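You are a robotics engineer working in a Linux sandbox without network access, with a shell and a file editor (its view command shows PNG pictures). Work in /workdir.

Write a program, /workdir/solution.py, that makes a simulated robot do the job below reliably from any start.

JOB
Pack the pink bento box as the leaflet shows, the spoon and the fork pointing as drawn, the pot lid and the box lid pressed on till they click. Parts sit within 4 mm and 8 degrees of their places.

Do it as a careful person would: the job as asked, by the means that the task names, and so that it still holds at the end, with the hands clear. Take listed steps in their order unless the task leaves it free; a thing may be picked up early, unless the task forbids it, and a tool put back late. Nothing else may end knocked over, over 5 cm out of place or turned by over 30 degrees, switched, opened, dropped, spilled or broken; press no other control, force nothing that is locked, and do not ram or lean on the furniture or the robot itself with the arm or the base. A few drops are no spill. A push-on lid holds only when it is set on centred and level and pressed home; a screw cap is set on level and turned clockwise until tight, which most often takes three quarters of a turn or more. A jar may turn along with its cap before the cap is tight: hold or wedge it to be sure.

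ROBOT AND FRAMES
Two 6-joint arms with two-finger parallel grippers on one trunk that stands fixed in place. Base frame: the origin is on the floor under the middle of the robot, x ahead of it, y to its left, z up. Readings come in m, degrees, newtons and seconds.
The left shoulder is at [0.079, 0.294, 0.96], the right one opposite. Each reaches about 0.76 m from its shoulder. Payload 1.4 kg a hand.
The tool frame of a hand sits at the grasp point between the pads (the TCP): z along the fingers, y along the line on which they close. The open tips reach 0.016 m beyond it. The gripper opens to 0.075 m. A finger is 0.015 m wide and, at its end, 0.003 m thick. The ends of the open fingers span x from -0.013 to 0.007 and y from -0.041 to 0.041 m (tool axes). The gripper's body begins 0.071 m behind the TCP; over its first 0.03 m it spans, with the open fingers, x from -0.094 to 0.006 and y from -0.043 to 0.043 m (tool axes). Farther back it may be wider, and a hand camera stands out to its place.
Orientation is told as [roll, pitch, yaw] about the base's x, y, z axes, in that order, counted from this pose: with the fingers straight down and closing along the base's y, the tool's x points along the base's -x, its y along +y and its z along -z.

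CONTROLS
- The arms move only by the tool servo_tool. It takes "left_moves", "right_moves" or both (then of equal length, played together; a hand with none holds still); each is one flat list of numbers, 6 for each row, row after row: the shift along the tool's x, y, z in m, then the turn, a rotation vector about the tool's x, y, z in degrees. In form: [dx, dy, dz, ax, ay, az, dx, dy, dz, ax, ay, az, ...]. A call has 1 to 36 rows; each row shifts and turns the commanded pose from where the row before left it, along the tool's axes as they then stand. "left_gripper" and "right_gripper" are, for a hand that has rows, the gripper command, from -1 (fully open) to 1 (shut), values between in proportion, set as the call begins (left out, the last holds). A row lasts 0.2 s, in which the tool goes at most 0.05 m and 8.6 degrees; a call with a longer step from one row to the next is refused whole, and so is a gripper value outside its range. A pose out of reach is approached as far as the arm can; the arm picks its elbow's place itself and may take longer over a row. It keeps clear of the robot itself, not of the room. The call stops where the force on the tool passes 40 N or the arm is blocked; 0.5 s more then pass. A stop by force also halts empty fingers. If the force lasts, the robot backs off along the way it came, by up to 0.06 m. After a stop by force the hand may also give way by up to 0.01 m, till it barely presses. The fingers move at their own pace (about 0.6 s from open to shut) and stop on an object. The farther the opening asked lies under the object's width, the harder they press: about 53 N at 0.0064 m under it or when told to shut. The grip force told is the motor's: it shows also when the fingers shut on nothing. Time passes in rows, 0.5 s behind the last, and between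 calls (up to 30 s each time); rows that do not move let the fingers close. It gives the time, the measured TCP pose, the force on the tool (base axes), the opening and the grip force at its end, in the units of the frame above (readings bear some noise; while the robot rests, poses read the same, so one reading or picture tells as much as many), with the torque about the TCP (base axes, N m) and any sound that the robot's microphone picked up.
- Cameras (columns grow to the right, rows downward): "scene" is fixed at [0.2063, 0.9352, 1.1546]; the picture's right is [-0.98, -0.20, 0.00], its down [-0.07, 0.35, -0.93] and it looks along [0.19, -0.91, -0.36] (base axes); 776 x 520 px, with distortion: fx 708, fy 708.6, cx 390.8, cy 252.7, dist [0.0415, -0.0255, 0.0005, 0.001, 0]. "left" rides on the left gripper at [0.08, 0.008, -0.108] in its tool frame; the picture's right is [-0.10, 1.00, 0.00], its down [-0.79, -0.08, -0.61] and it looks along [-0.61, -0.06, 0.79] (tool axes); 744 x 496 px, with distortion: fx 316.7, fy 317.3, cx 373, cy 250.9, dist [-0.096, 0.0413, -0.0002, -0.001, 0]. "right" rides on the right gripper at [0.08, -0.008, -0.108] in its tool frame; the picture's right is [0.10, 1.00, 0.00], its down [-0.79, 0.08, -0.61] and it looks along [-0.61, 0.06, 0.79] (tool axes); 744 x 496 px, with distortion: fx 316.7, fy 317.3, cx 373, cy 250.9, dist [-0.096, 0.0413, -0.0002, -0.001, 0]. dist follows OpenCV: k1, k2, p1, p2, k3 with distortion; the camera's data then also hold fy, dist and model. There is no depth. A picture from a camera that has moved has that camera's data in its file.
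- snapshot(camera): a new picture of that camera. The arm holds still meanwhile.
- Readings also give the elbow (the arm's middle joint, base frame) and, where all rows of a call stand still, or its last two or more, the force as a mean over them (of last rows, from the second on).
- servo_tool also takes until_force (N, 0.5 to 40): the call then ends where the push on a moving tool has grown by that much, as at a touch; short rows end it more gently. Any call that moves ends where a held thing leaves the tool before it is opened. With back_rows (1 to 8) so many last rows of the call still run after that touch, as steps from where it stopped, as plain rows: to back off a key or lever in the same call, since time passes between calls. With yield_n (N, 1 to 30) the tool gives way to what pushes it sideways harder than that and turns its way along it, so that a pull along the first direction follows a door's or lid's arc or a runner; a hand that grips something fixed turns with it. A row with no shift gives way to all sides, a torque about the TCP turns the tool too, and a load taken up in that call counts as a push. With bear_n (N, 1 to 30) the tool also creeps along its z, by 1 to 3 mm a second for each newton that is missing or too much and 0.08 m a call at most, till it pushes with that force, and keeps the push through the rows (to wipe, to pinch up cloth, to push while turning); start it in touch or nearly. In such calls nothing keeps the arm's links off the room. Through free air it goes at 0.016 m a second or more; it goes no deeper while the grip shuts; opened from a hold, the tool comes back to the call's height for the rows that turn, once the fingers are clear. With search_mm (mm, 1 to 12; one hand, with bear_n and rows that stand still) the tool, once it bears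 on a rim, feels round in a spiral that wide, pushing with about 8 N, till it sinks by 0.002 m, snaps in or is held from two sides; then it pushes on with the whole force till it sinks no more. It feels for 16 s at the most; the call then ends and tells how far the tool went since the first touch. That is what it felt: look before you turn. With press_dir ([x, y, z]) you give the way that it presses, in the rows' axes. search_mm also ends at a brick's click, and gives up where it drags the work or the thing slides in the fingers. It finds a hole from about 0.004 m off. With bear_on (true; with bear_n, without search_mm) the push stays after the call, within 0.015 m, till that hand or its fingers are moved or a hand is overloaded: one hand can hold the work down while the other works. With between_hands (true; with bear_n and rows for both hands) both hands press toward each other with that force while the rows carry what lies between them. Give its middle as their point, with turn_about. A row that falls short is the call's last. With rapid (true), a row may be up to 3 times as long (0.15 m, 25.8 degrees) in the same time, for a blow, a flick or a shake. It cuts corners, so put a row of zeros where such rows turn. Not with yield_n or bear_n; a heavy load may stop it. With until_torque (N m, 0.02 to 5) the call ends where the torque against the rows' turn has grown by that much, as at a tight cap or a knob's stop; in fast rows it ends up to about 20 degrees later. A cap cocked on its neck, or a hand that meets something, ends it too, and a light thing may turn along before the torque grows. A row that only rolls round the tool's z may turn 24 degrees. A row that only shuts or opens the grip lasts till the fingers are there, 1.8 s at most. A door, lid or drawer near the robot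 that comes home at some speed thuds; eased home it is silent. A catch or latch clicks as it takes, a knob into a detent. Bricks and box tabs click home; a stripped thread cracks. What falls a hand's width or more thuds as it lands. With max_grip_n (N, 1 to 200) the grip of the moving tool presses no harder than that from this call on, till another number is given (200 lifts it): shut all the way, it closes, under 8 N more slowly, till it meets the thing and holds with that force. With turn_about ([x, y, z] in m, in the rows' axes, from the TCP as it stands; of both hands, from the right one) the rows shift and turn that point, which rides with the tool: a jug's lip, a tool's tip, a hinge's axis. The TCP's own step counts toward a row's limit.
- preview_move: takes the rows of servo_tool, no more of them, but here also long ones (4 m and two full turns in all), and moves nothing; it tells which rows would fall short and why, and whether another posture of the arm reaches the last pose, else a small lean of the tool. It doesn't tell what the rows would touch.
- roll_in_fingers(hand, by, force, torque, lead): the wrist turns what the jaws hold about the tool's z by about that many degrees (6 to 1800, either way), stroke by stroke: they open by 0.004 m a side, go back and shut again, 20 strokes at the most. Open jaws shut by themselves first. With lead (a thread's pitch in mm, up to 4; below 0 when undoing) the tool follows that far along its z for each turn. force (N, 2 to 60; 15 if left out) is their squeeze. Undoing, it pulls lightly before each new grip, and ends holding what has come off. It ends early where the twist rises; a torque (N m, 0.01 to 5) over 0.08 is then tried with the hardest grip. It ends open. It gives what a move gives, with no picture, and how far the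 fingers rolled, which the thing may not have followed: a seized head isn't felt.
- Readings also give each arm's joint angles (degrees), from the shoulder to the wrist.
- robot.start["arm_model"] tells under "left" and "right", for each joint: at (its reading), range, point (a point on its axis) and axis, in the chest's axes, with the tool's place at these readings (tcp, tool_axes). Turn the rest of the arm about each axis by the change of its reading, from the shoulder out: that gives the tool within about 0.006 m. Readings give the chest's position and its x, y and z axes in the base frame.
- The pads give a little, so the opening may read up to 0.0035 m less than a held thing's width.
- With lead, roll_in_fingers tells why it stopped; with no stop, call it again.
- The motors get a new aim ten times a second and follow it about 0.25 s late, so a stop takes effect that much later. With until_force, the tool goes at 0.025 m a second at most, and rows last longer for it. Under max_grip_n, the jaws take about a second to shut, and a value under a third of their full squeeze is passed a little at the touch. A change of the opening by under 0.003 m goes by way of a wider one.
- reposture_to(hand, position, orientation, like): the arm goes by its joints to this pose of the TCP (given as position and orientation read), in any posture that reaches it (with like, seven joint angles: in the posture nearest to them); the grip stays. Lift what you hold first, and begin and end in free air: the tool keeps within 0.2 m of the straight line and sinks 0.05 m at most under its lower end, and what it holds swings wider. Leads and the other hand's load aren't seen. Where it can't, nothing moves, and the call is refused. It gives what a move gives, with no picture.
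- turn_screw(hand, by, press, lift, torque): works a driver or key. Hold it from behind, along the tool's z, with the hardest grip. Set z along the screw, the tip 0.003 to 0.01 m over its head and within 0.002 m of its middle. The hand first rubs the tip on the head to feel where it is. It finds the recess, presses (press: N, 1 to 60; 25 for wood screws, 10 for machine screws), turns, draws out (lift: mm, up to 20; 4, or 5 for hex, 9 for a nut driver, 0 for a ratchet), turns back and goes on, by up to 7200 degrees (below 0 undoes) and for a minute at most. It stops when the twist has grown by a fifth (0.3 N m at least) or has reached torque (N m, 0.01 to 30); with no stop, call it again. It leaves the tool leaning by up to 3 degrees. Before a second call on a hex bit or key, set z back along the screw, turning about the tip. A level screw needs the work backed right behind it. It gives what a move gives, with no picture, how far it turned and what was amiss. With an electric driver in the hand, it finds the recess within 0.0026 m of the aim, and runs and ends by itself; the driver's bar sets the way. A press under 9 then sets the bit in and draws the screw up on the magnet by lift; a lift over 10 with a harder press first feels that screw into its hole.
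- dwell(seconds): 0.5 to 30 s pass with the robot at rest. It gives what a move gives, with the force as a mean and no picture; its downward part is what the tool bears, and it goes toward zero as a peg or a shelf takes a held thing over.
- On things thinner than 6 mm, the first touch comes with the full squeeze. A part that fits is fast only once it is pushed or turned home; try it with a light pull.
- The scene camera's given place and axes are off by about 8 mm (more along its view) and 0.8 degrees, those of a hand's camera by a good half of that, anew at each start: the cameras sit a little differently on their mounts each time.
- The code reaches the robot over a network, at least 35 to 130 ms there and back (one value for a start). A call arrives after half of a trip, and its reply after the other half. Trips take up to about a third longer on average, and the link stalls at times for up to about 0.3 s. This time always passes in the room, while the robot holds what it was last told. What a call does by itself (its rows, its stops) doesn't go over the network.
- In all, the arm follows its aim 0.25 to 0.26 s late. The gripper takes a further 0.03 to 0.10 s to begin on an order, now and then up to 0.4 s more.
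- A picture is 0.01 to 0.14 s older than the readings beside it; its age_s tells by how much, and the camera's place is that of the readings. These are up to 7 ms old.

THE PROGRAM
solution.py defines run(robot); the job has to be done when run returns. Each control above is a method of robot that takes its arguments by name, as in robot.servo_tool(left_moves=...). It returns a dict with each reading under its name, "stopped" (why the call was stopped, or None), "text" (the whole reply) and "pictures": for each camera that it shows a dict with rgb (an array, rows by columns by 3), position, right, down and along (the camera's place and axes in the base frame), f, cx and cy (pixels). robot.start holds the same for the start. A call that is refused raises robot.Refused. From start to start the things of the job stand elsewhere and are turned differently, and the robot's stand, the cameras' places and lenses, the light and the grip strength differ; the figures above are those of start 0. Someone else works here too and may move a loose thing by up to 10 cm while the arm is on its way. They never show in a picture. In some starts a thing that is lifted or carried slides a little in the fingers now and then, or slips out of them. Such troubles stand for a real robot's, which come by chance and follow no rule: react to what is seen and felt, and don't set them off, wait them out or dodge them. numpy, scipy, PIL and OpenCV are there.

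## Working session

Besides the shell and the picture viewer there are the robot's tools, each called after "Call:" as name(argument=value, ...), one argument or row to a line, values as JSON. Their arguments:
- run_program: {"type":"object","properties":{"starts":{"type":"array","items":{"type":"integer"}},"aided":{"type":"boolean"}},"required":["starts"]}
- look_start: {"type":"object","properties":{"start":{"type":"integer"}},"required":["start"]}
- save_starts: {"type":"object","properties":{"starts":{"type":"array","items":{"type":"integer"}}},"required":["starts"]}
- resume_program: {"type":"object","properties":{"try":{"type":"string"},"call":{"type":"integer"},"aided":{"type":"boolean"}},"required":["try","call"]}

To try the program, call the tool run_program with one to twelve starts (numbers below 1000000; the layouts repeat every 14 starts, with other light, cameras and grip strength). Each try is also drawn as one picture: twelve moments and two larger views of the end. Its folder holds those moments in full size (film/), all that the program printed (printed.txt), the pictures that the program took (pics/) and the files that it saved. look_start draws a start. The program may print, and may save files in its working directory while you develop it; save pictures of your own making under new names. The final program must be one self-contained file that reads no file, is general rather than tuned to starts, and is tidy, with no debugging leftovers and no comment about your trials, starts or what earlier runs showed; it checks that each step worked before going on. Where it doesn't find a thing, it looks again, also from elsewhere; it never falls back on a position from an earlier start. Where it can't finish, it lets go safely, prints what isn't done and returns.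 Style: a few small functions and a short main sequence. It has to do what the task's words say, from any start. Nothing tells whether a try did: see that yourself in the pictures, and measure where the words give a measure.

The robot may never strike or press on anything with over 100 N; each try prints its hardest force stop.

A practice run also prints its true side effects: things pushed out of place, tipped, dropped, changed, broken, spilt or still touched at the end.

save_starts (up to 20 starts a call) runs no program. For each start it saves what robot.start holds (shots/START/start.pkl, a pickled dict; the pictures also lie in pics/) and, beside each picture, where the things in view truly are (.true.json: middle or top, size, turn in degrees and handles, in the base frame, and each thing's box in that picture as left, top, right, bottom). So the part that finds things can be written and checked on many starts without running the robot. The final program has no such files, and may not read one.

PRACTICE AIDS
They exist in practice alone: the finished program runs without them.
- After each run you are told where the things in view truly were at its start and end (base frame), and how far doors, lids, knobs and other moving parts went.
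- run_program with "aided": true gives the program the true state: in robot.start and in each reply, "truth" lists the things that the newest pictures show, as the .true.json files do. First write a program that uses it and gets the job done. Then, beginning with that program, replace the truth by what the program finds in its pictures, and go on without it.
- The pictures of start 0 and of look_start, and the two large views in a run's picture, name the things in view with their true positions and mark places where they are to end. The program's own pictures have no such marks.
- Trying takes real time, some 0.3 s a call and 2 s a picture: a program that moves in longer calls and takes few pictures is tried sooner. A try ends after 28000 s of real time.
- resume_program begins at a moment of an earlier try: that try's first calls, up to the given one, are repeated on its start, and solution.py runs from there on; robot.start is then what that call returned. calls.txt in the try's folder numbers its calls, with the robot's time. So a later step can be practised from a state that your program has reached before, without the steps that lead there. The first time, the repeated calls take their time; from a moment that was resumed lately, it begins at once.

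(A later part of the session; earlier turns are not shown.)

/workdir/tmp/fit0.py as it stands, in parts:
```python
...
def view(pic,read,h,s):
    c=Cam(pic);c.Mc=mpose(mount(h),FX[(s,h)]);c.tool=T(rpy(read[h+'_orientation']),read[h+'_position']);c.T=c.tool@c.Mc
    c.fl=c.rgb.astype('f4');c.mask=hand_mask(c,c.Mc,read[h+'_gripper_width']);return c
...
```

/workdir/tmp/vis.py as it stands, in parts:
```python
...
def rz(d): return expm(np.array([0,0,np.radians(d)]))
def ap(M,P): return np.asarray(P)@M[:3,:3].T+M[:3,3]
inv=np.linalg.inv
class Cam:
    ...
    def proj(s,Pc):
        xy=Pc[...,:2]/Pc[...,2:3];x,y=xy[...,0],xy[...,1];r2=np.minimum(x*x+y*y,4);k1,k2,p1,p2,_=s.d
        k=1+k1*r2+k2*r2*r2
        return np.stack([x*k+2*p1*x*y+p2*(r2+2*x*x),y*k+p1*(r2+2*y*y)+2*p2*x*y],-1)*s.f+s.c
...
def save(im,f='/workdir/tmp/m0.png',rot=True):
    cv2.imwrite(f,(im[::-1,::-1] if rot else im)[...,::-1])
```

```bash
cd /workdir; cat tmp/finger.py; cat tmp/fit0.py; cat tmp/mont.py; cat tmp/lst.py
```

```text
import sys;sys.path.insert(0,'tmp')
from vis import *
from scipy.optimize import least_squares
from scipy.sparse import lil_matrix
def mount(h):
    s=1 if h=='left' else -1
    al=np.array([-0.609,-0.06*s,0.791]);ri=np.array([-0.0977*s,0.9952,0])
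    R=Rot.from_matrix(np.c_[ri,np.cross(al,ri),al]).as_matrix()
    return T(R,(0.08,0.008*s,-0.108))
def search(g,uv,n,k):
    s=np.arange(-k-1,k+1.01,0.5)
    p=uv[:,None]+n[:,None]*s[None,:,None]
    v=cv2.remap(g,p[...,0].astype('f4'),p[...,1].astype('f4'),cv2.INTER_CUBIC,borderMode=cv2.BORDER_REPLICATE)
    d=(v[:,2:]-v[:,:-2]);ins=np.concatenate([np.repeat(v[:,:1],4,1),v[:,:-6]],1)
    sc=np.minimum(d,25)*(ins<75)*np.exp(-0.5*(s[1:-1]/k)**2)+0.2*d*(ins<75)
    i=np.clip(sc.argmax(1),1,d.shape[1]-2);r=np.arange(len(i))
    for _ in range(2): i=np.clip(i+np.sign(d[r,i+1]-d[r,i-1]).astype(int)*(np.maximum(d[r,i+1],d[r,i-1])>d[r,i]),1,d.shape[1]-2)
    a,b,c=d[r,i-1],d[r,i],d[r,i+1]
    off=s[1:-1][i]+0.5*np.clip(0.5*(a-c)/np.minimum(a-2*b+c,-1e-6),-1,1)
    return uv+n*off[:,None],sc.max(1)>6
# vertices of the +y finger (y from the pad)
V0=np.array([[.006,.020,-.045],[.006,.005,.001],[.006,.002,.016],[.006,0,.016],[-.005,0,.016],[-.03,0.001,-.014]])
def samples(V,w,side,outer=True):
    P=[];D=[]
    for a,b,us in ((0,1,np.linspace(.25,.92,10)),(1,2,np.linspace(.15,.85,5)),(2,3,[.5]),(3,4,[.3,.5,.7]),(4,5,np.linspace(.1,1,10))):
        for u in us:P.append(V[a]*(1-u)+V[b]*u);D.append(V[b]-V[a])
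    P=np.array(P)+[0,w/2,0];D=np.array(D)
    return P*[1,side,1],D*[1,side,1]*side
def pts(V,w):
    a=samples(V,w,1);b=samples(V,w,-1);return np.vstack([a[0],b[0]]),np.vstack([a[1],b[1]])
def pose(M0,x): return T(expm(x[3:]),x[:3]+M0[:3,3])@T(M0[:3,:3])
def project(c,M,V,w):
    P,D=pts(V,w);Mi=inv(M);uv=c.proj(ap(Mi,P));t=c.proj(ap(Mi,P+1e-3*D))-uv;t/=np.linalg.norm(t,axis=1)[:,None]
    return uv,np.c_[t[:,1],-t[:,0]]*-1
if __name__=='__main__':
    views=[]
    for s in range(34):
        st=pickle.load(open(f'shots/{s}/start.pkl','rb'))
        for h in('left','right'): views.append([Cam(st['pictures'][h]),(s,h),0.075])
    for l in pickle.load(open('runs/007_start13/log.pkl','rb')):
        if l['tag']=='grip' and l['read'][l['cam']+'_gripper_width']>0.05: views.append([Cam(l['pic']),(13,l['cam']),l['read'][l['cam']+'_gripper_width']])
        elif l['tag']=='grip' and l['read'][l['cam']+'_gripper_width']>0.005: views.append([Cam(l['pic']),(13,l['cam']),l['read'][l['cam']+'_gripper_width']])
    keys=sorted({v[1] for v in views});X={k:np.zeros(6) for k in keys};V=V0.copy()
    for v in views: v.append(cv2.GaussianBlur(v[0].rgb.max(2).astype('f4'),(0,0),0.6))
    # coarse
    rng=np.random.default_rng(0)
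    for c,k,w,g in views[:68]:
        best=None;M0=mount(k[1]);dark=cv2.GaussianBlur((g<70).astype('f4'),(0,0),1.5)
        for dz in np.arange(-.02,.021,.003):
            uv,n=project(c,pose(M0,np.r_[M0[:3,2]*dz,0,0,0]),V,w)
            ker=np.zeros(g.shape,'f4')
            for p,sg in((uv-3*n,1),(uv+3*n,-1)):
                p=p.round().astype(int);np.add.at(ker,(p[:,1],p[:,0]),sg)
            r=cv2.matchTemplate(dark,ker[50:-50,50:-50],cv2.TM_CCORR);j=np.unravel_index(r.argmax(),r.shape)
            if best is None or r.max()>best[0]:best=(r.max(),dz,j)
        _,dz,j=best;X[k][:3]=M0[:3,2]*dz-(M0[:3,0]*(j[1]-50)+M0[:3,1]*(j[0]-50))*(0.135-dz)/317
    for it,kk in enumerate((8,6,4,3,2,2)):
        obs=[]
        for c,k,w,g in views:
            uv,n=project(c,pose(mount(k[1]),X[k]),V,w);e,ok=search(g,uv,n,kk)
            if w<0.05: # the pad edge is the silhouette when nearly shut
                m=np.ones(len(ok),bool);m[16:29]=False;m[45:]=False;ok&=m
            obs.append((e,n,ok))
        def unpack(z):
            Vv=z[:18].reshape(6,3);return Vv,{k:z[18+6*i:24+6*i] for i,k in enumerate(keys)}
        def res(z):
            Vv,Xx=unpack(z);r=[]
            for (c,k,w,g),(e,n,ok) in zip(views,obs):
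                d=((project(c,pose(mount(k[1]),Xx[k]),Vv,w)[0]-e)*n).sum(1)*ok/0.4
                r.append(np.sign(d)*np.sqrt(2*np.log1p(d*d/2)))
            r.append((z[18:].reshape(-1,6)/np.array([.006]*3+[.012]*3)).ravel())
            r.append(((Vv-V0)/0.01).ravel());r.append([(Vv[3,2]-.016)/1e-4,(Vv[2,2]-.016)/1e-4,(Vv[4,2]-.016)/1e-4,(Vv[0,2]+.045)/1e-4,(Vv[5,2]+.014)/1e-4,(Vv[2,0]-Vv[3,0])/1e-4,Vv[3,1]/1e-4,Vv[4,1]/1e-4])
            return np.concatenate(r)
        z=np.r_[V.ravel(),np.concatenate([X[k] for k in keys])];n0=len(res(z));S=lil_matrix((n0,len(z)));m=58
        S[:,:18]=1
        for i,v in enumerate(views):j=keys.index(v[1]);S[i*m:(i+1)*m,18+6*j:24+6*j]=1
        for j in range(len(keys)*6):S[len(views)*m+j,18+j]=1
        so=least_squares(res,z,jac_sparsity=S,x_scale=1e-3,max_nfev=12);V,X=unpack(so.x);print(it,so.cost,np.median(np.abs(so.fun[:len(views)*m]))*0.4)
    print((V*1e3).round(2));A=np.array([X[k] for k in keys]);print(A.mean(0)*[1e3,1e3,1e3,57,57,57],A.std(0)*[1e3,1e3,1e3,57,57,57],np.abs(A).max(0)*[1e3,1e3,1e3,57,57,57])
    pickle.dump((V,X),open('tmp/finger.pkl','wb'))
    ims=[]
    for c,k,w,g in views[0:40:5]+views[68:72]:
        ims.append(draw(c,inv(pose(mount(k[1]),X[k])),[pts(V,w)[0]],2)[::-1,::-1][300:660,400:1100])
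    save(np.vstack([np.hstack(ims[i:i+3]) for i in range(0,12,3)]),rot=False)
import sys;sys.path.insert(0,'/workdir/tmp')
from vis import *
from finger import mount,pose as mpose
FV,FX=pickle.load(open('/workdir/tmp/finger.pkl','rb'))
def band(x,a,b,s): return np.clip((x-a)/s+.5,0,1)*np.clip((b-x)/s+.5,0,1)
def member(rgb,name):
    hsv=cv2.cvtColor(np.clip(rgb,0,255).astype('f4')/255,cv2.COLOR_RGB2HSV);h=(hsv[...,0]+60)%360-60;s=hsv[...,1];v=hsv[...,2]
    c=dict(pink=(-35,9,.22,2,.15),teal=(135,195,.25,2,.15),cream=(20,70,-1,.42,.2),yellow=(38,60,.52,2,.15),blue=(200,225,.42,2,.15),white=(-99,999,-1,.3,.25),
      green=(85,135,.3,2,.12),red=(0,19,.58,2,.15),orange=(18,36,.66,2,.2))[name]
    return band(h,c[0],c[1],4)*band(s,c[2],c[3],.08)*band(v,c[4],9,.06)
def hull_edges(V,M,step=3/317):
    C=ap(M,V);xy=(C[:,:2]/np.maximum(C[:,2:],1e-3)).astype('f4');i=cv2.convexHull(xy,returnPoints=False).ravel();i=np.r_[i,i[0]]
    d=np.r_[0,np.cumsum(np.linalg.norm(np.diff(np.clip(xy[i],-2,2),axis=0),axis=1))]
    u=np.arange(step/2,d[-1],step);k=np.searchsorted(d,u)-1;f=((u-d[k])/(d[k+1]-d[k]))[:,None]
    return V[i[k]]*(1-f)+V[i[k+1]]*f,V[i[k+1]]-V[i[k]]
def loop(V): return V,np.roll(V,-1,0)-np.roll(V,1,0)
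def hand_mask(c,Mc,w):
    m=np.zeros(c.rgb.shape[:2],'u1');Mi=inv(Mc)
    for sd in(1,-1):
        for V in(np.array([FV[1],FV[2],FV[3],FV[4],FV[5],[.007,0,-.011]]),np.array([FV[1],FV[5],[.007,0,-.011],[.007,.024,-.05],[.008,.024,-.07],[-.09,0,-.05],[-.09,.02,-.05],[.008,0,-.07]])):
            cv2.fillConvexPoly(m,cv2.convexHull(c.proj(ap(Mi,(V+[0,w/2,0])*[1,sd,1])).astype('i4')),1)
    cv2.fillConvexPoly(m,cv2.convexHull(c.proj(ap(Mi,np.array([[x,y,z] for x in(-.09,.009) for y in(-.045,.045) for z in(-.058,-.1)]))).clip(-2000,2000).astype('i4')),1)
    return cv2.dilate(m,np.ones((7,7),'u1'))
def find(c,M,P,D,col,kind,k):
    uv=c.proj(ap(M,P));D=D/np.linalg.norm(D,axis=1)[:,None];t=c.proj(ap(M,P+1e-4*D))-uv;t/=np.linalg.norm(t,axis=1)[:,None]+1e-12
    n=np.c_[t[:,1],-t[:,0]];s=np.arange(-k-3,k+3.01,.5)
    p=(uv[:,None]+n[:,None]*s[None,:,None])
    v=sum(cv2.remap(c.fl,*np.moveaxis((p+t[:,None]*o).astype('f4'),-1,0),cv2.INTER_CUBIC,borderMode=cv2.BORDER_REPLICATE) for o in(-1,0,1))/3
    dv=(v[:,2:]-v[:,:-2])[:,4:-4];g=np.linalg.norm(dv,axis=2);m=member(v,col);ins=m[:,1:-9];out=m[:,9:-1];s=s[5:-5]
    if kind=='sil': w=ins*(1-.9*out)
    else:
        g=np.maximum(dv.sum(2)*kind,0)/1.7;w=(ins if kind<0 else out)
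    pk=np.zeros(g.shape,bool);pk[:,1:-1]=(g[:,1:-1]>=g[:,2:])&(g[:,1:-1]>g[:,:-2])
    sc=pk*w*g/(g+8)*np.exp(-.5*(s/k)**2);i=np.clip(sc.argmax(1),1,g.shape[1]-2);r=np.arange(len(i))
    a,b,cc=g[r,i-1],g[r,i],g[r,i+1];off=s[i]+.25*np.clip((a-cc)/np.minimum(a-2*b+cc,-1e-6),-1,1)
    e=uv+n*off[:,None];ui=uv.round().astype(int)
    vis=(ui[:,0]>2)&(ui[:,1]>2)&(ui[:,0]<741)&(ui[:,1]<493)&(ap(M,P)[:,2]>.02);vis[vis]=c.mask[ui[vis,1],ui[vis,0]]==0
    return e,n,sc.max(1)*vis*(sc.max(1)>.15),vis
def fit(c,M,model,ks=(10,6,3,2,2),sig=(1,1,1,1,1,1)):
    M0=M.copy();x=np.zeros(6);Pr=np.diag(1/np.array(sig,float)**2)
    for k in ks:
        O=[(P,)+find(c,M,P,D,col,kind,k) for P,D,col,kind in model(M)];P,e,n,w,vis=[np.concatenate(z) for z in zip(*O)]
        for it in range(3):
            C=ap(M,P);uv=c.proj(C);r=((e-uv)*n).sum(1)
            Jc=np.stack([((c.proj(C+1e-5*a)-uv)*n).sum(1)/1e-5 for a in np.eye(3)],1)@M[:3,:3];Jm=np.c_[Jc,np.cross(P,Jc)]
            ww=w/(1+(r/(.25*k))**2)/.6**2
            H=Jm.T@(Jm*ww[:,None])+Pr;d=np.linalg.solve(H,Jm.T@(ww*r)-Pr@x);x+=d;M=M@T(expm(d[3:]),d[:3])
    good=(w>0)&(abs(r)<1)
    return M,dict(frac=good.sum()/max(vis.sum(),1),n=good.sum(),rms=np.sqrt(np.mean(r[good]**2)),cov=inv(H),e=e[good],O=O)
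def boxmodel(L=.176,W=.116,H=.058,r=.018,t=.003,rb=None):
    top=rrect(L,W,r,H,.002);bot=rrect(L,W,r,0,.002);inn=rrect(L-2*t,W-2*t,r-t,H,.003)
    def m(M):
        eye=inv(M)[:3,3];P,D=loop(top);near=((eye-P)*np.c_[D[:,1],-D[:,0],0*D[:,0]]).sum(1)/np.linalg.norm(D,axis=1)>0.015
        Pi,Di=loop(inn);far=((eye-Pi)*np.c_[Di[:,1],-Di[:,0],0*Di[:,0]]).sum(1)/np.linalg.norm(Di,axis=1)<-0.015
        return [hull_edges(np.vstack([top,bot]),M)+('pink','sil'),(P[near],-D[near],'pink',-1),(Pi[far],Di[far],'pink',-1)][:3 if near.any() else 3:1 if near.any() else 2]
    return m
def view(pic,read,h,s):
    c=Cam(pic);c.Mc=mpose(mount(h),FX[(s,h)]);c.tool=T(rpy(read[h+'_orientation']),read[h+'_position']);c.T=c.tool@c.Mc
    c.fl=c.rgb.astype('f4');c.mask=hand_mask(c,c.Mc,read[h+'_gripper_width']);return c
def show(c,M,model,info,scale=2):
    im=draw(c,M,[m[0] for m in model(M)],scale,col=(0,0,255))
    for u in (info['e']+.5)*scale-.5: cv2.circle(im,(int(u[0]*8),int(u[1]*8)),6,(0,255,0),-1,cv2.LINE_AA,3)
    return im
def e6(M): return np.r_[M[:3,3]*1e3,np.degrees(Rot.from_matrix(M[:3,:3]).as_rotvec())]
np.set_printoptions(suppress=True,linewidth=170,precision=2)
import sys,glob
from PIL import Image,ImageDraw
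def mont(fs,out='/workdir/tmp/m0.png',cols=3,rot=True,scale=1):
    w,h=int(744*scale),int(496*scale)
    W=Image.new('RGB',(w*min(cols,len(fs)),h*((len(fs)+cols-1)//cols)))
    for i,f in enumerate(fs):
        im=Image.open(f).convert('RGB')
        if rot and 'scene' not in f and 'film' not in f: im=im.rotate(180)
        im=im.resize((w,h),Image.LANCZOS); ImageDraw.Draw(im).text((4,4),f.split('/')[-1],fill=(0,255,0))
        W.paste(im,((i%cols)*w,(i//cols)*h))
    W.save(out)
if __name__=='__main__':
    mont(sys.argv[3:],cols=int(sys.argv[1]),scale=float(sys.argv[2]))
import json,sys
for s in range(14):
    T={}
    for c in ['scene','left','right']:
        for t in json.load(open(f'shots/{s}/pics/000_{c}.true.json'))['things']:
            T[(t['name'],tuple(t['centre']))]=t
    print('---',s)
    for k,t in sorted(T.items()):
        print('  ',t['name'],t['centre'],t['size'],t['yaw'],t['tilt'],t['foot_top_z'],{a:b for a,b in t.items() if a not in('name','centre','size','yaw','tilt','foot_top_z','box')} or '')
```

View /workdir/start0/pics/000_scene.png

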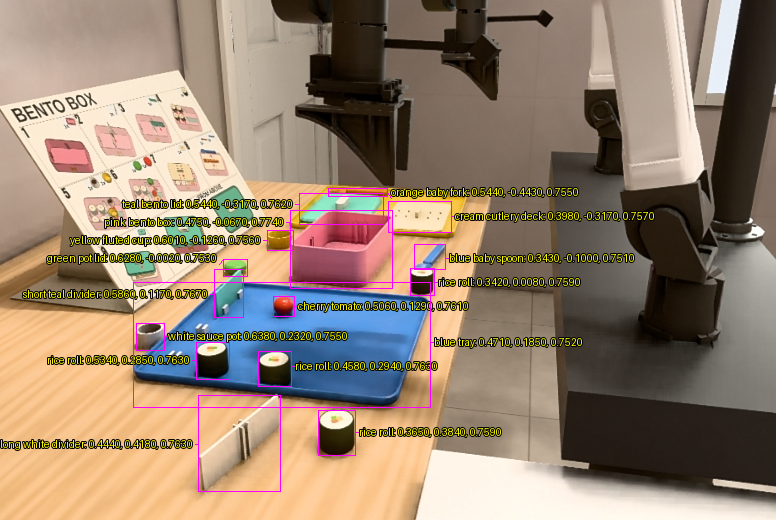

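```bash
cd /workdir; python3 tmp/lst.py | awk '{print}' | head -60; ls runs/006_start13/pics | head -40
```

```text
--- 0
   blue baby spoon [0.343, -0.1, 0.751] [0.123, 0.026, 0.012] -99.0 0 [0.745, 0.757] 
   blue tray [0.471, 0.185, 0.752] [0.26, 0.3, 0.014] -90.0 0 [0.745, 0.759] 
   cherry tomato [0.506, 0.129, 0.761] [0.027, 0.027, 0.024] -4.0 0 [0.749, 0.772] 
   cream cutlery deck [0.398, -0.317, 0.757] [0.168, 0.108, 0.017] -90.0 0 [0.749, 0.766] 
   green pot lid [0.628, -0.002, 0.753] [0.034, 0.034, 0.016] 130.0 0 [0.745, 0.761] 
   long white divider [0.444, 0.418, 0.763] [0.109, 0.011, 0.036] -107.0 0 [0.745, 0.781] 
   orange baby fork [0.544, -0.443, 0.755] [0.122, 0.022, 0.012] -180.0 0 [0.749, 0.76] 
   pink bento box [0.475, -0.067, 0.774] [0.176, 0.116, 0.058] 86.0 0 [0.745, 0.803] 
   rice roll [0.342, 0.008, 0.759] [0.034, 0.034, 0.028] -5.0 0 [0.745, 0.773] 
   rice roll [0.365, 0.384, 0.759] [0.034, 0.034, 0.028] -59.0 0 [0.745, 0.773] 
   rice roll [0.458, 0.294, 0.763] [0.034, 0.034, 0.028] 10.0 0 [0.749, 0.777] 
   rice roll [0.534, 0.285, 0.763] [0.034, 0.034, 0.028] -167.0 0 [0.749, 0.777] 
   short teal divider [0.586, 0.117, 0.767] [0.082, 0.003, 0.036] -90.0 0 [0.749, 0.785] 
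   teal bento lid [0.544, -0.317, 0.762] [0.185, 0.125, 0.027] -90.0 0 [0.749, 0.776] 
   white sauce pot [0.638, 0.232, 0.755] [0.032, 0.032, 0.021] 171.0 0 [0.745, 0.766] 
   yellow fluted cup [0.601, -0.126, 0.756] [0.044, 0.044, 0.022] 22.0 0 [0.745, 0.767] 
--- 1
   blue baby spoon [0.409, -0.286, 0.755] [0.123, 0.026, 0.012] -177.0 0 [0.749, 0.76] 
   blue tray [0.471, 0.335, 0.752] [0.26, 0.3, 0.014] -90.0 0 [0.745, 0.759] 
   cherry tomato [0.446, 0.331, 0.761] [0.027, 0.027, 0.024] 104.0 0 [0.749, 0.772] 
   cream cutlery deck [0.404, -0.16, 0.757] [0.168, 0.108, 0.017] -87.0 0 [0.749, 0.766] 
   green pot lid [0.38, 0.558, 0.753] [0.034, 0.034, 0.016] -22.0 0 [0.745, 0.761] 
   long white divider [0.69, 0.357, 0.763] [0.109, 0.011, 0.036] 66.0 0 [0.745, 0.781] 
   orange baby fork [0.555, -0.279, 0.755] [0.122, 0.022, 0.012] -177.0 0 [0.749, 0.76] 
   pink bento box [0.521, 0.071, 0.774] [0.176, 0.116, 0.058] 38.0 0 [0.745, 0.803] 
   rice roll [0.3, 0.285, 0.759] [0.034, 0.034, 0.028] 70.0 0 [0.745, 0.773] 
   rice roll [0.346, 0.041, 0.759] [0.034, 0.034, 0.028] 158.0 0 [0.745, 0.773] 
   rice roll [0.543, 0.309, 0.763] [0.034, 0.034, 0.028] -65.0 0 [0.749, 0.777] 
   rice roll [0.545, 0.242, 0.763] [0.034, 0.034, 0.028] -152.0 0 [0.749, 0.777] 
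   short teal divider [0.586, 0.267, 0.767] [0.082, 0.003, 0.036] -90.0 0 [0.749, 0.785] 
   teal bento lid [0.55, -0.153, 0.762] [0.185, 0.125, 0.027] -87.0 0 [0.749, 0.776] 
   white sauce pot [0.3, 0.354, 0.755] [0.032, 0.032, 0.021] 171.0 0 [0.745, 0.766] 
   yellow fluted cup [0.466, 0.558, 0.756] [0.044, 0.044, 0.022] 155.0 0 [0.745, 0.767] 
--- 2
   blue baby spoon [0.398, -0.443, 0.755] [0.123, 0.026, 0.012] -180.0 0 [0.749, 0.76] 
   cherry tomato [0.545, 0.112, 0.761] [0.027, 0.027, 0.024] -19.0 0 [0.749, 0.772] 
   cream cutlery deck [0.398, -0.317, 0.757] [0.168, 0.108, 0.017] -90.0 0 [0.749, 0.766] 
   green pot lid [0.697, 0.252, 0.753] [0.034, 0.034, 0.016] -46.0 0 [0.745, 0.761] 
   long white divider [0.683, 0.183, 0.763] [0.109, 0.011, 0.036] -6.0 0 [0.745, 0.781] 
   orange baby fork [0.544, -0.443, 0.755] [0.122, 0.022, 0.012] -180.0 0 [0.749, 0.76] 
   pink bento box [0.394, -0.086, 0.774] [0.176, 0.116, 0.058] 58.0 0 [0.745, 0.803] 
   rice roll [0.445, 0.185, 0.763] [0.034, 0.034, 0.028] 93.0 0 [0.749, 0.777] 
   rice roll [0.492, 0.278, 0.763] [0.034, 0.034, 0.028] -136.0 0 [0.749, 0.777] 
   rice roll [0.59, 0.027, 0.759] [0.034, 0.034, 0.028] 161.0 0 [0.745, 0.773] 
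   rice roll [0.593, -0.076, 0.759] [0.034, 0.034, 0.028] 50.0 0 [0.745, 0.773] 
   short teal divider [0.586, 0.117, 0.767] [0.082, 0.003, 0.036] -90.0 0 [0.749, 0.785] 
   teal bento lid [0.544, -0.317, 0.762] [0.185, 0.125, 0.027] -90.0 0 [0.749, 0.776] 
   white sauce pot [0.373, 0.373, 0.755] [0.032, 0.032, 0.021] 74.0 0 [0.745, 0.766] 
   yellow fluted cup [0.467, 0.413, 0.756] [0.044, 0.044, 0.022] 68.0 0 [0.745, 0.767] 
   yellow tray [0.471, -0.345, 0.751] [0.26, 0.3, 0.012] -90.0 0 [0.745, 0.757] 
--- 3
   blue baby spoon [0.398, -0.443, 0.755] [0.123, 0.026, 0.012] -180.0 0 [0.749, 0.76] 
   blue tray [0.471, 0.185, 0.752] [0.26, 0.3, 0.014] -90.0 0 [0.745, 0.759] 
   cherry tomato [0.341, -0.141, 0.757] [0.027, 0.027, 0.024] 115.0 0 [0.745, 0.769] 
   cream cutlery deck [0.398, -0.317, 0.757] [0.168, 0.108, 0.017] -90.0 0 [0.749, 0.766] 
   green pot lid [0.405, 0.364, 0.753] [0.034, 0.034, 0.016] -154.0 0 [0.745, 0.761] 
   long white divider [0.669, 0.192, 0.763] [0.109, 0.011, 0.036] -99.0 0 [0.745, 0.781] 
   orange baby fork [0.634, -0.481, 0.751] [0.122, 0.022, 0.012] -159.0 0 [0.745, 0.757] 
   pink bento box [0.501, -0.09, 0.774] [0.176, 0.116, 0.058] 147.0 0 [0.745, 0.803] 
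000_left.json
000_left.png
000_right.json
000_right.png
000_scene.json
000_scene.png
004_left.json
004_left.png
006_left.json
006_left.png
007_left.json
007_left.png
009_left.json
009_left.png
015_right.json
015_right.png
017_right.json
017_right.png
019_right.json
019_right.png
020_right.json
020_right.png
024_right.json
024_right.png
027_right.json
027_right.png
029_right.json
029_right.png
032_right.json
032_right.png
034_right.json
034_right.png
037_right.json
037_right.png
039_right.json
039_right.png
042_right.json
042_right.png
044_right.json
044_right.png
```

```bash
cd /workdir; cat > tmp/t.py <<'E'
import sys;sys.path.insert(0,'tmp')
from vis import *
L=pickle.load(open('runs/006_start13/log.pkl','rb'))
ims=[L[i]['pic']['rgb'][::-1,::-1] for i in (0,2,4,6)]
save(np.vstack([np.hstack(ims[:2]),np.hstack(ims[2:])]),rot=False)
E
python3 tmp/t.py
```

```text
(no output)
```

View /workdir/tmp/m0.png

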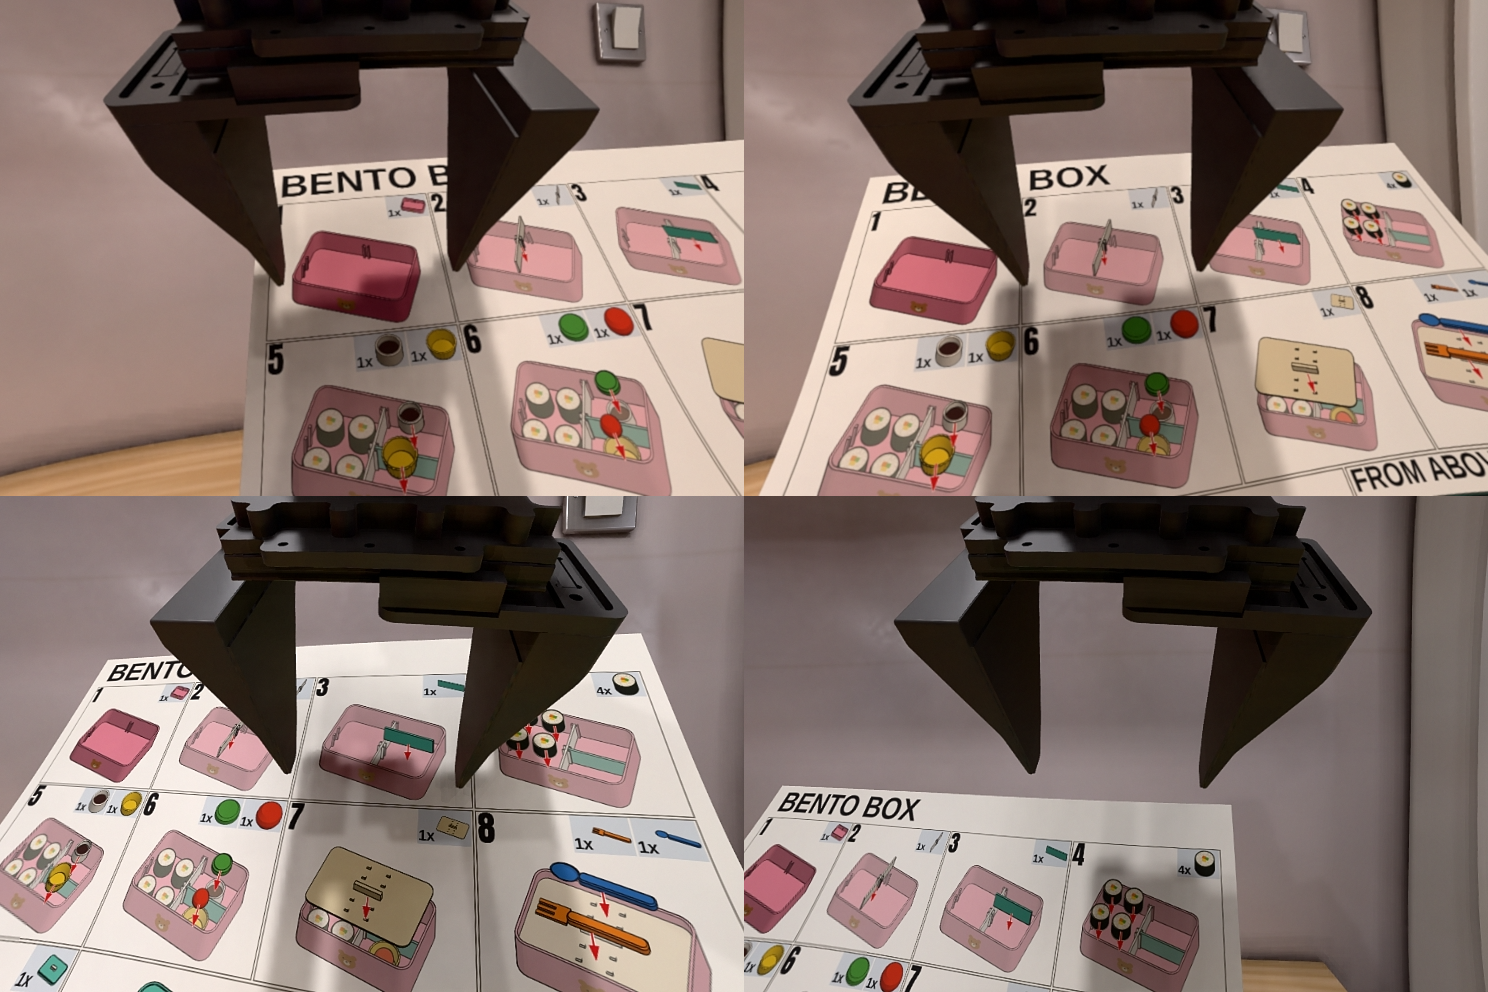

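```bash
cd /workdir; cat > tmp/t.py <<'E'
import sys;sys.path.insert(0,'tmp')
from fit0 import *
L=pickle.load(open('runs/006_start13/log.pkl','rb'))
for i in range(8):
    print(i,L[i]['cam'],[t for t in L[i]['truth'] if 'leaf' in t['name']])
import json
print(json.load(open('shots/13/pics/000_scene.true.json')))
E
python3 tmp/t.py | cut -c1-1500
```

```text
0 left [{'name': 'bento box leaflet', 'centre': [0.709, -0.013, 0.878], 'size': [0.42, 0.193, 0.265], 'yaw': -97.0, 'tilt': 0, 'foot_top_z': [0.745, 1.01]}]
1 left [{'name': 'bento box leaflet', 'centre': [0.709, -0.013, 0.878], 'size': [0.42, 0.193, 0.265], 'yaw': -97.0, 'tilt': 0, 'foot_top_z': [0.745, 1.01]}]
2 left [{'name': 'bento box leaflet', 'centre': [0.709, -0.013, 0.878], 'size': [0.42, 0.193, 0.265], 'yaw': -97.0, 'tilt': 0, 'foot_top_z': [0.745, 1.01]}]
3 left [{'name': 'bento box leaflet', 'centre': [0.709, -0.013, 0.878], 'size': [0.42, 0.193, 0.265], 'yaw': -97.0, 'tilt': 0, 'foot_top_z': [0.745, 1.01]}]
4 right [{'name': 'bento box leaflet', 'centre': [0.709, -0.013, 0.878], 'size': [0.42, 0.193, 0.265], 'yaw': -97.0, 'tilt': 0, 'foot_top_z': [0.745, 1.01]}]
5 right [{'name': 'bento box leaflet', 'centre': [0.709, -0.013, 0.878], 'size': [0.42, 0.193, 0.265], 'yaw': -97.0, 'tilt': 0, 'foot_top_z': [0.745, 1.01]}]
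6 right [{'name': 'bento box leaflet', 'centre': [0.709, -0.013, 0.878], 'size': [0.42, 0.193, 0.265], 'yaw': -97.0, 'tilt': 0, 'foot_top_z': [0.745, 1.01]}]
7 right [{'name': 'bento box leaflet', 'centre': [0.709, -0.013, 0.878], 'size': [0.42, 0.193, 0.265], 'yaw': -97.0, 'tilt': 0, 'foot_top_z': [0.745, 1.01]}]
{'time_s': 0.0, 'things': [{'name': 'pink bento box', 'centre': [0.422, 0.026, 0.774], 'size': [0.176, 0.116, 0.058], 'yaw': -83.0, 'tilt': 0, 'foot_top_z': [0.745, 0.803], 'box': [349, 232, 400, 295]}, {'name': 'long white divider', 'centre': [0.601, 0.452, 0.763], 'size': [0.109, 0.011, 0.036], 'yaw': 152.0, 'tilt': 0, 'foot_top_z': [0.745, 0.781], 'box': [301, 162, 336, 181]}, {'name': 'short teal divider', 'centre': [0.536, 0.217, 0.767], 'size': [0.082, 0.003, 0.036], 'yaw': -90.0, 'tilt': 0, 'foot_top_z': [0.749, 0.785], 'box': [351, 202, 374, 224]}, {'name': 'rice roll', 'centre': [0.387, 0.464, 0.759], 'size': [0.034, 0.034, 0.028], 'yaw': 159.0, 'tilt': 0, 'foot_top_z': [0.745, 0.773], 'box': [256, 197, 269, 213]}, {'name': 'rice roll', 'centre': [0.348, 0.393, 0.763], 'size': [0.034, 0.034, 0.028], 'yaw': -73.0, 'tilt': 0, 'foot_top_z': [0.749, 0.777], 'box': [262, 213, 276, 229]}, {'name': 'rice roll', 'centre': [0.251, 0.196, 0.759], 'size': [0.034, 0.034, 0.028], 'yaw': -48.0, 'tilt': 0, 'foot_top_z': [0.745, 0.773], 'box': [287, 264, 301, 282]}, {'name': 'rice roll', 'centre': [0.473, 0.317, 0.763], 'size': [0.034, 0.034, 0.028], 'yaw': 8.0, 'tilt': 0, 'foot_top_z': [0.749, 0.777], 'box': [315, 203, 327, 218]}, {'name': 'yellow fluted cup', 'centre': [0.288, 0.039, 0.756], 'size': [0.044, 0.044, 0.022], 'yaw': -121.0, 'tilt': 0, 'foot_top_z': [0.745, 0.767], 'box': [341, 285, 359, 302]}, {'name': 'cherry tomato', 'centre': [0.53, 0.064, 0.757], 'size':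 [0.027, 0
```

```bash
cd /workdir; cat > tmp/t.py <<'E'
import sys;sys.path.insert(0,'tmp')
from fit0 import *
L=pickle.load(open('runs/006_start13/log.pkl','rb'))
# leaflet frame: u right, v down, origin top-left
yaw=-97;ex=rz(yaw)@[1,0,0];ey=rz(yaw)@[0,1,0];c=np.array([.709,-.013,0])
foot=c-ey*.0965+[0,0,.745];up=ey*np.sin(np.radians(27))+np.array([0,0,np.cos(np.radians(27))])
o=foot+up*.297-ex*.21
S=3.5
U,V=np.meshgrid(np.arange(-10*S,430*S),np.arange(-10*S,230*S))
ims=[]
for i in (1,2,4,5):
    l=L[i];cam=view(l['pic'],l['read'],l['cam'],13)
    P=o+U[...,None]*ex/S/1e3-V[...,None]*up/S/1e3
    uv=cam.proj(ap(inv(cam.T),P)).astype('f4')
    ims.append(cv2.remap(cam.rgb,uv[...,0],uv[...,1],cv2.INTER_CUBIC))
save(cv2.resize(np.vstack([np.hstack(ims[:2]),np.hstack(ims[2:])]),None,fx=.55,fy=.55,interpolation=cv2.INTER_AREA),rot=False)
E
python3 tmp/t.py | cut -c1-1500
```

```text
(no output)
```

View /workdir/tmp/m0.png

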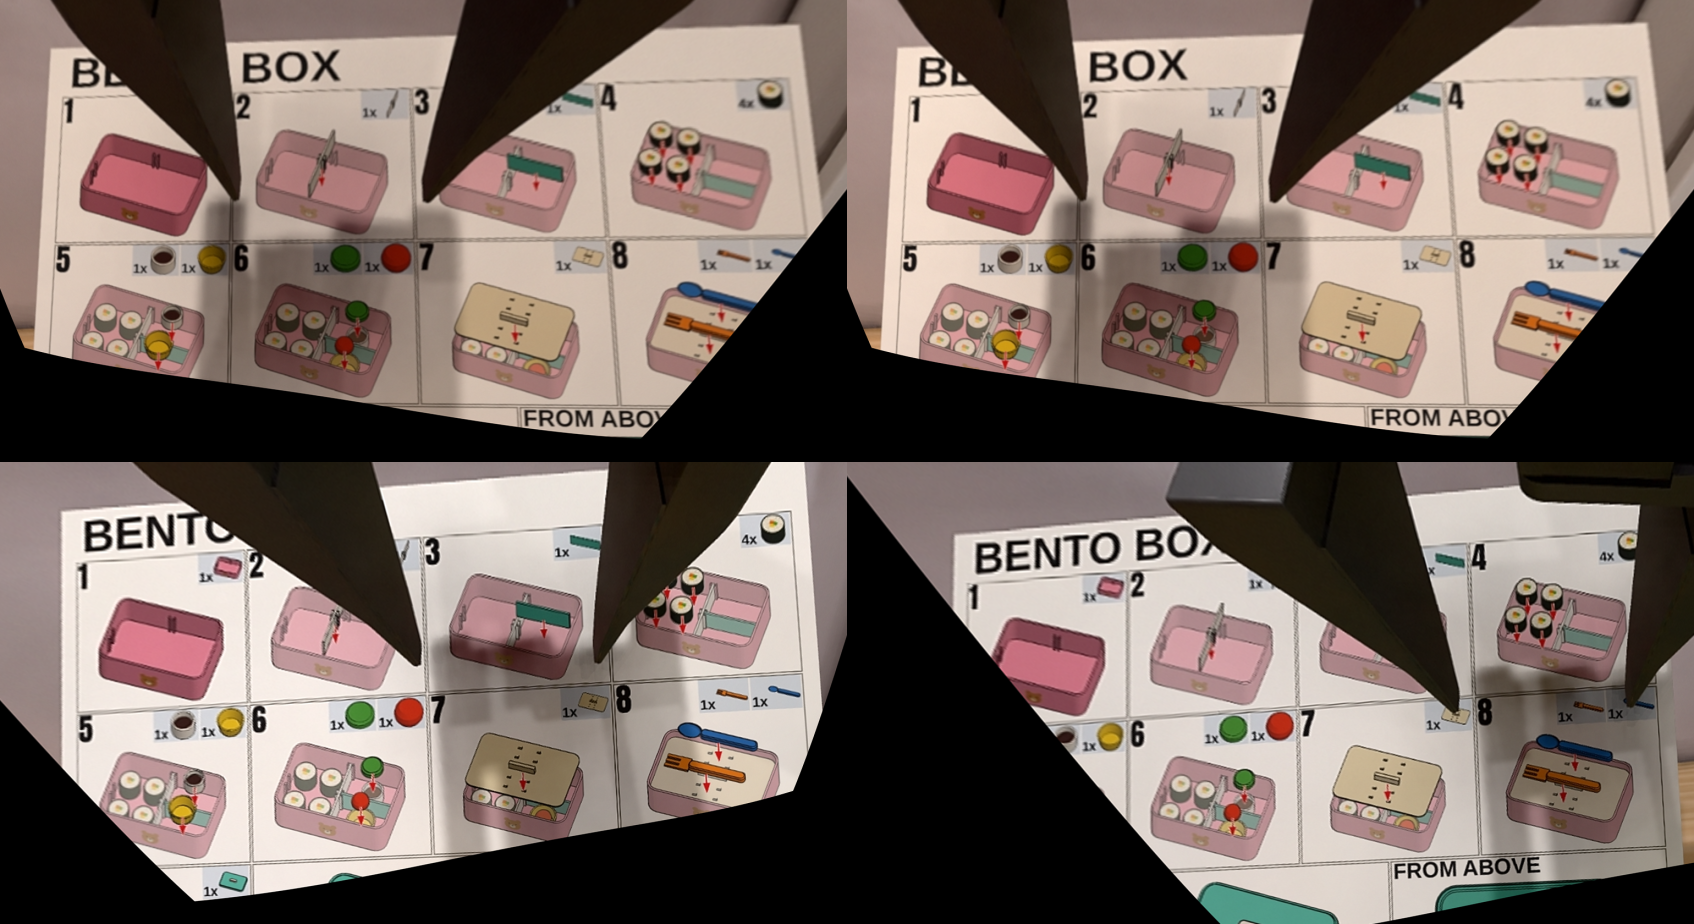

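```bash
cd /workdir; cat > tmp/leaf.py <<'E'
import sys;sys.path.insert(0,'tmp')
from fit0 import *
from scipy.optimize import least_squares
L=pickle.load(open('runs/006_start13/log.pkl','rb'))
yaw=-97;ex=rz(yaw)@[1,0,0];ey=rz(yaw)@[0,1,0];c=np.array([.709,-.013,0])
foot=c-ey*.0965+[0,0,.745];up=ey*np.sin(np.radians(27))+np.array([0,0,np.cos(np.radians(27))])
o=foot+up*.297-ex*.21
def mp(cam,u,v):
    P=o+u[...,None]*ex/1e3-v[...,None]*up/1e3
    return cam.proj(ap(inv(cam.T),P)).astype('f4')
# grid corners picked in the montage (px): (col,row)->px
def tomm(p,k): 
    p=np.array(p,float)-[847*(k%2),462*(k//2)];return p/.55/3.5-10
picks={1:(0,{(0,0):(63,97),(1,0):(234,93),(4,0):(790,79),(0,1):(54,245),(1,1):(231,243),(2,1):(417,241),(3,1):(610,240),(2,2):(420,404),(3,2):(620,405)}),
 2:(1,{(0,0):(910,97),(1,0):(1081,93),(4,0):(1637,77),(0,1):(901,245),(1,1):(1078,243),(2,1):(1264,241),(3,1):(1457,240),(2,2):(1267,404),(3,2):(1467,405)}),
 4:(2,{(0,0):(76,564),(1,0):(247,551),(2,0):(424,539),(4,0):(791,512),(0,1):(77,714),(1,1):(250,705),(2,1):(429,693),(3,1):(613,684),(1,2):(252,864),(2,2):(433,856)}),
 5:(3,{(0,0):(966,583),(1,0):(1128,571),(3,0):(1469,544),(1,1):(1130,720),(2,1):(1298,709),(3,1):(1475,698),(2,2):(1303,866),(3,2):(1482,857),(4,2):(1668,848)})}
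S=9;PW,PH=100,85
out={}
for i,(k,pk) in picks.items():
    l=L[i];cam=view(l['pic'],l['read'],l['cam'],13)
    src=np.array([[a*PW,b*PH] for a,b in pk],float);dst=np.array([tomm(p,k) for p in pk.values()])
    H,_=cv2.findHomography(src,dst)
    print(i,np.abs(cv2.perspectiveTransform(src[None],H)[0]-dst).max())
    U,V=np.meshgrid(np.arange(0,4*PW*S)/S,np.arange(0,2*PH*S)/S)
    q=cv2.perspectiveTransform(np.stack([U,V],-1),H);uv=mp(cam,q[...,0],q[...,1])
    out[i]=cv2.remap(cam.rgb,uv[...,0],uv[...,1],cv2.INTER_LANCZOS4)
pickle.dump(out,open('tmp/leaf.pkl','wb'))
def pan(i,n): r,c=divmod(n-1,4);return out[i][r*PH*S:(r+1)*PH*S,c*PW*S:(c+1)*PW*S]
save(np.vstack([np.hstack([pan(2,5),pan(2,6)]),np.hstack([pan(4,6),pan(4,8)])]),rot=False)
E
python3 tmp/leaf.py
```

```text
1 0.659431120119848
2 0.8230363748187273
4 0.7178580497419773
5 0.564925712484353
```

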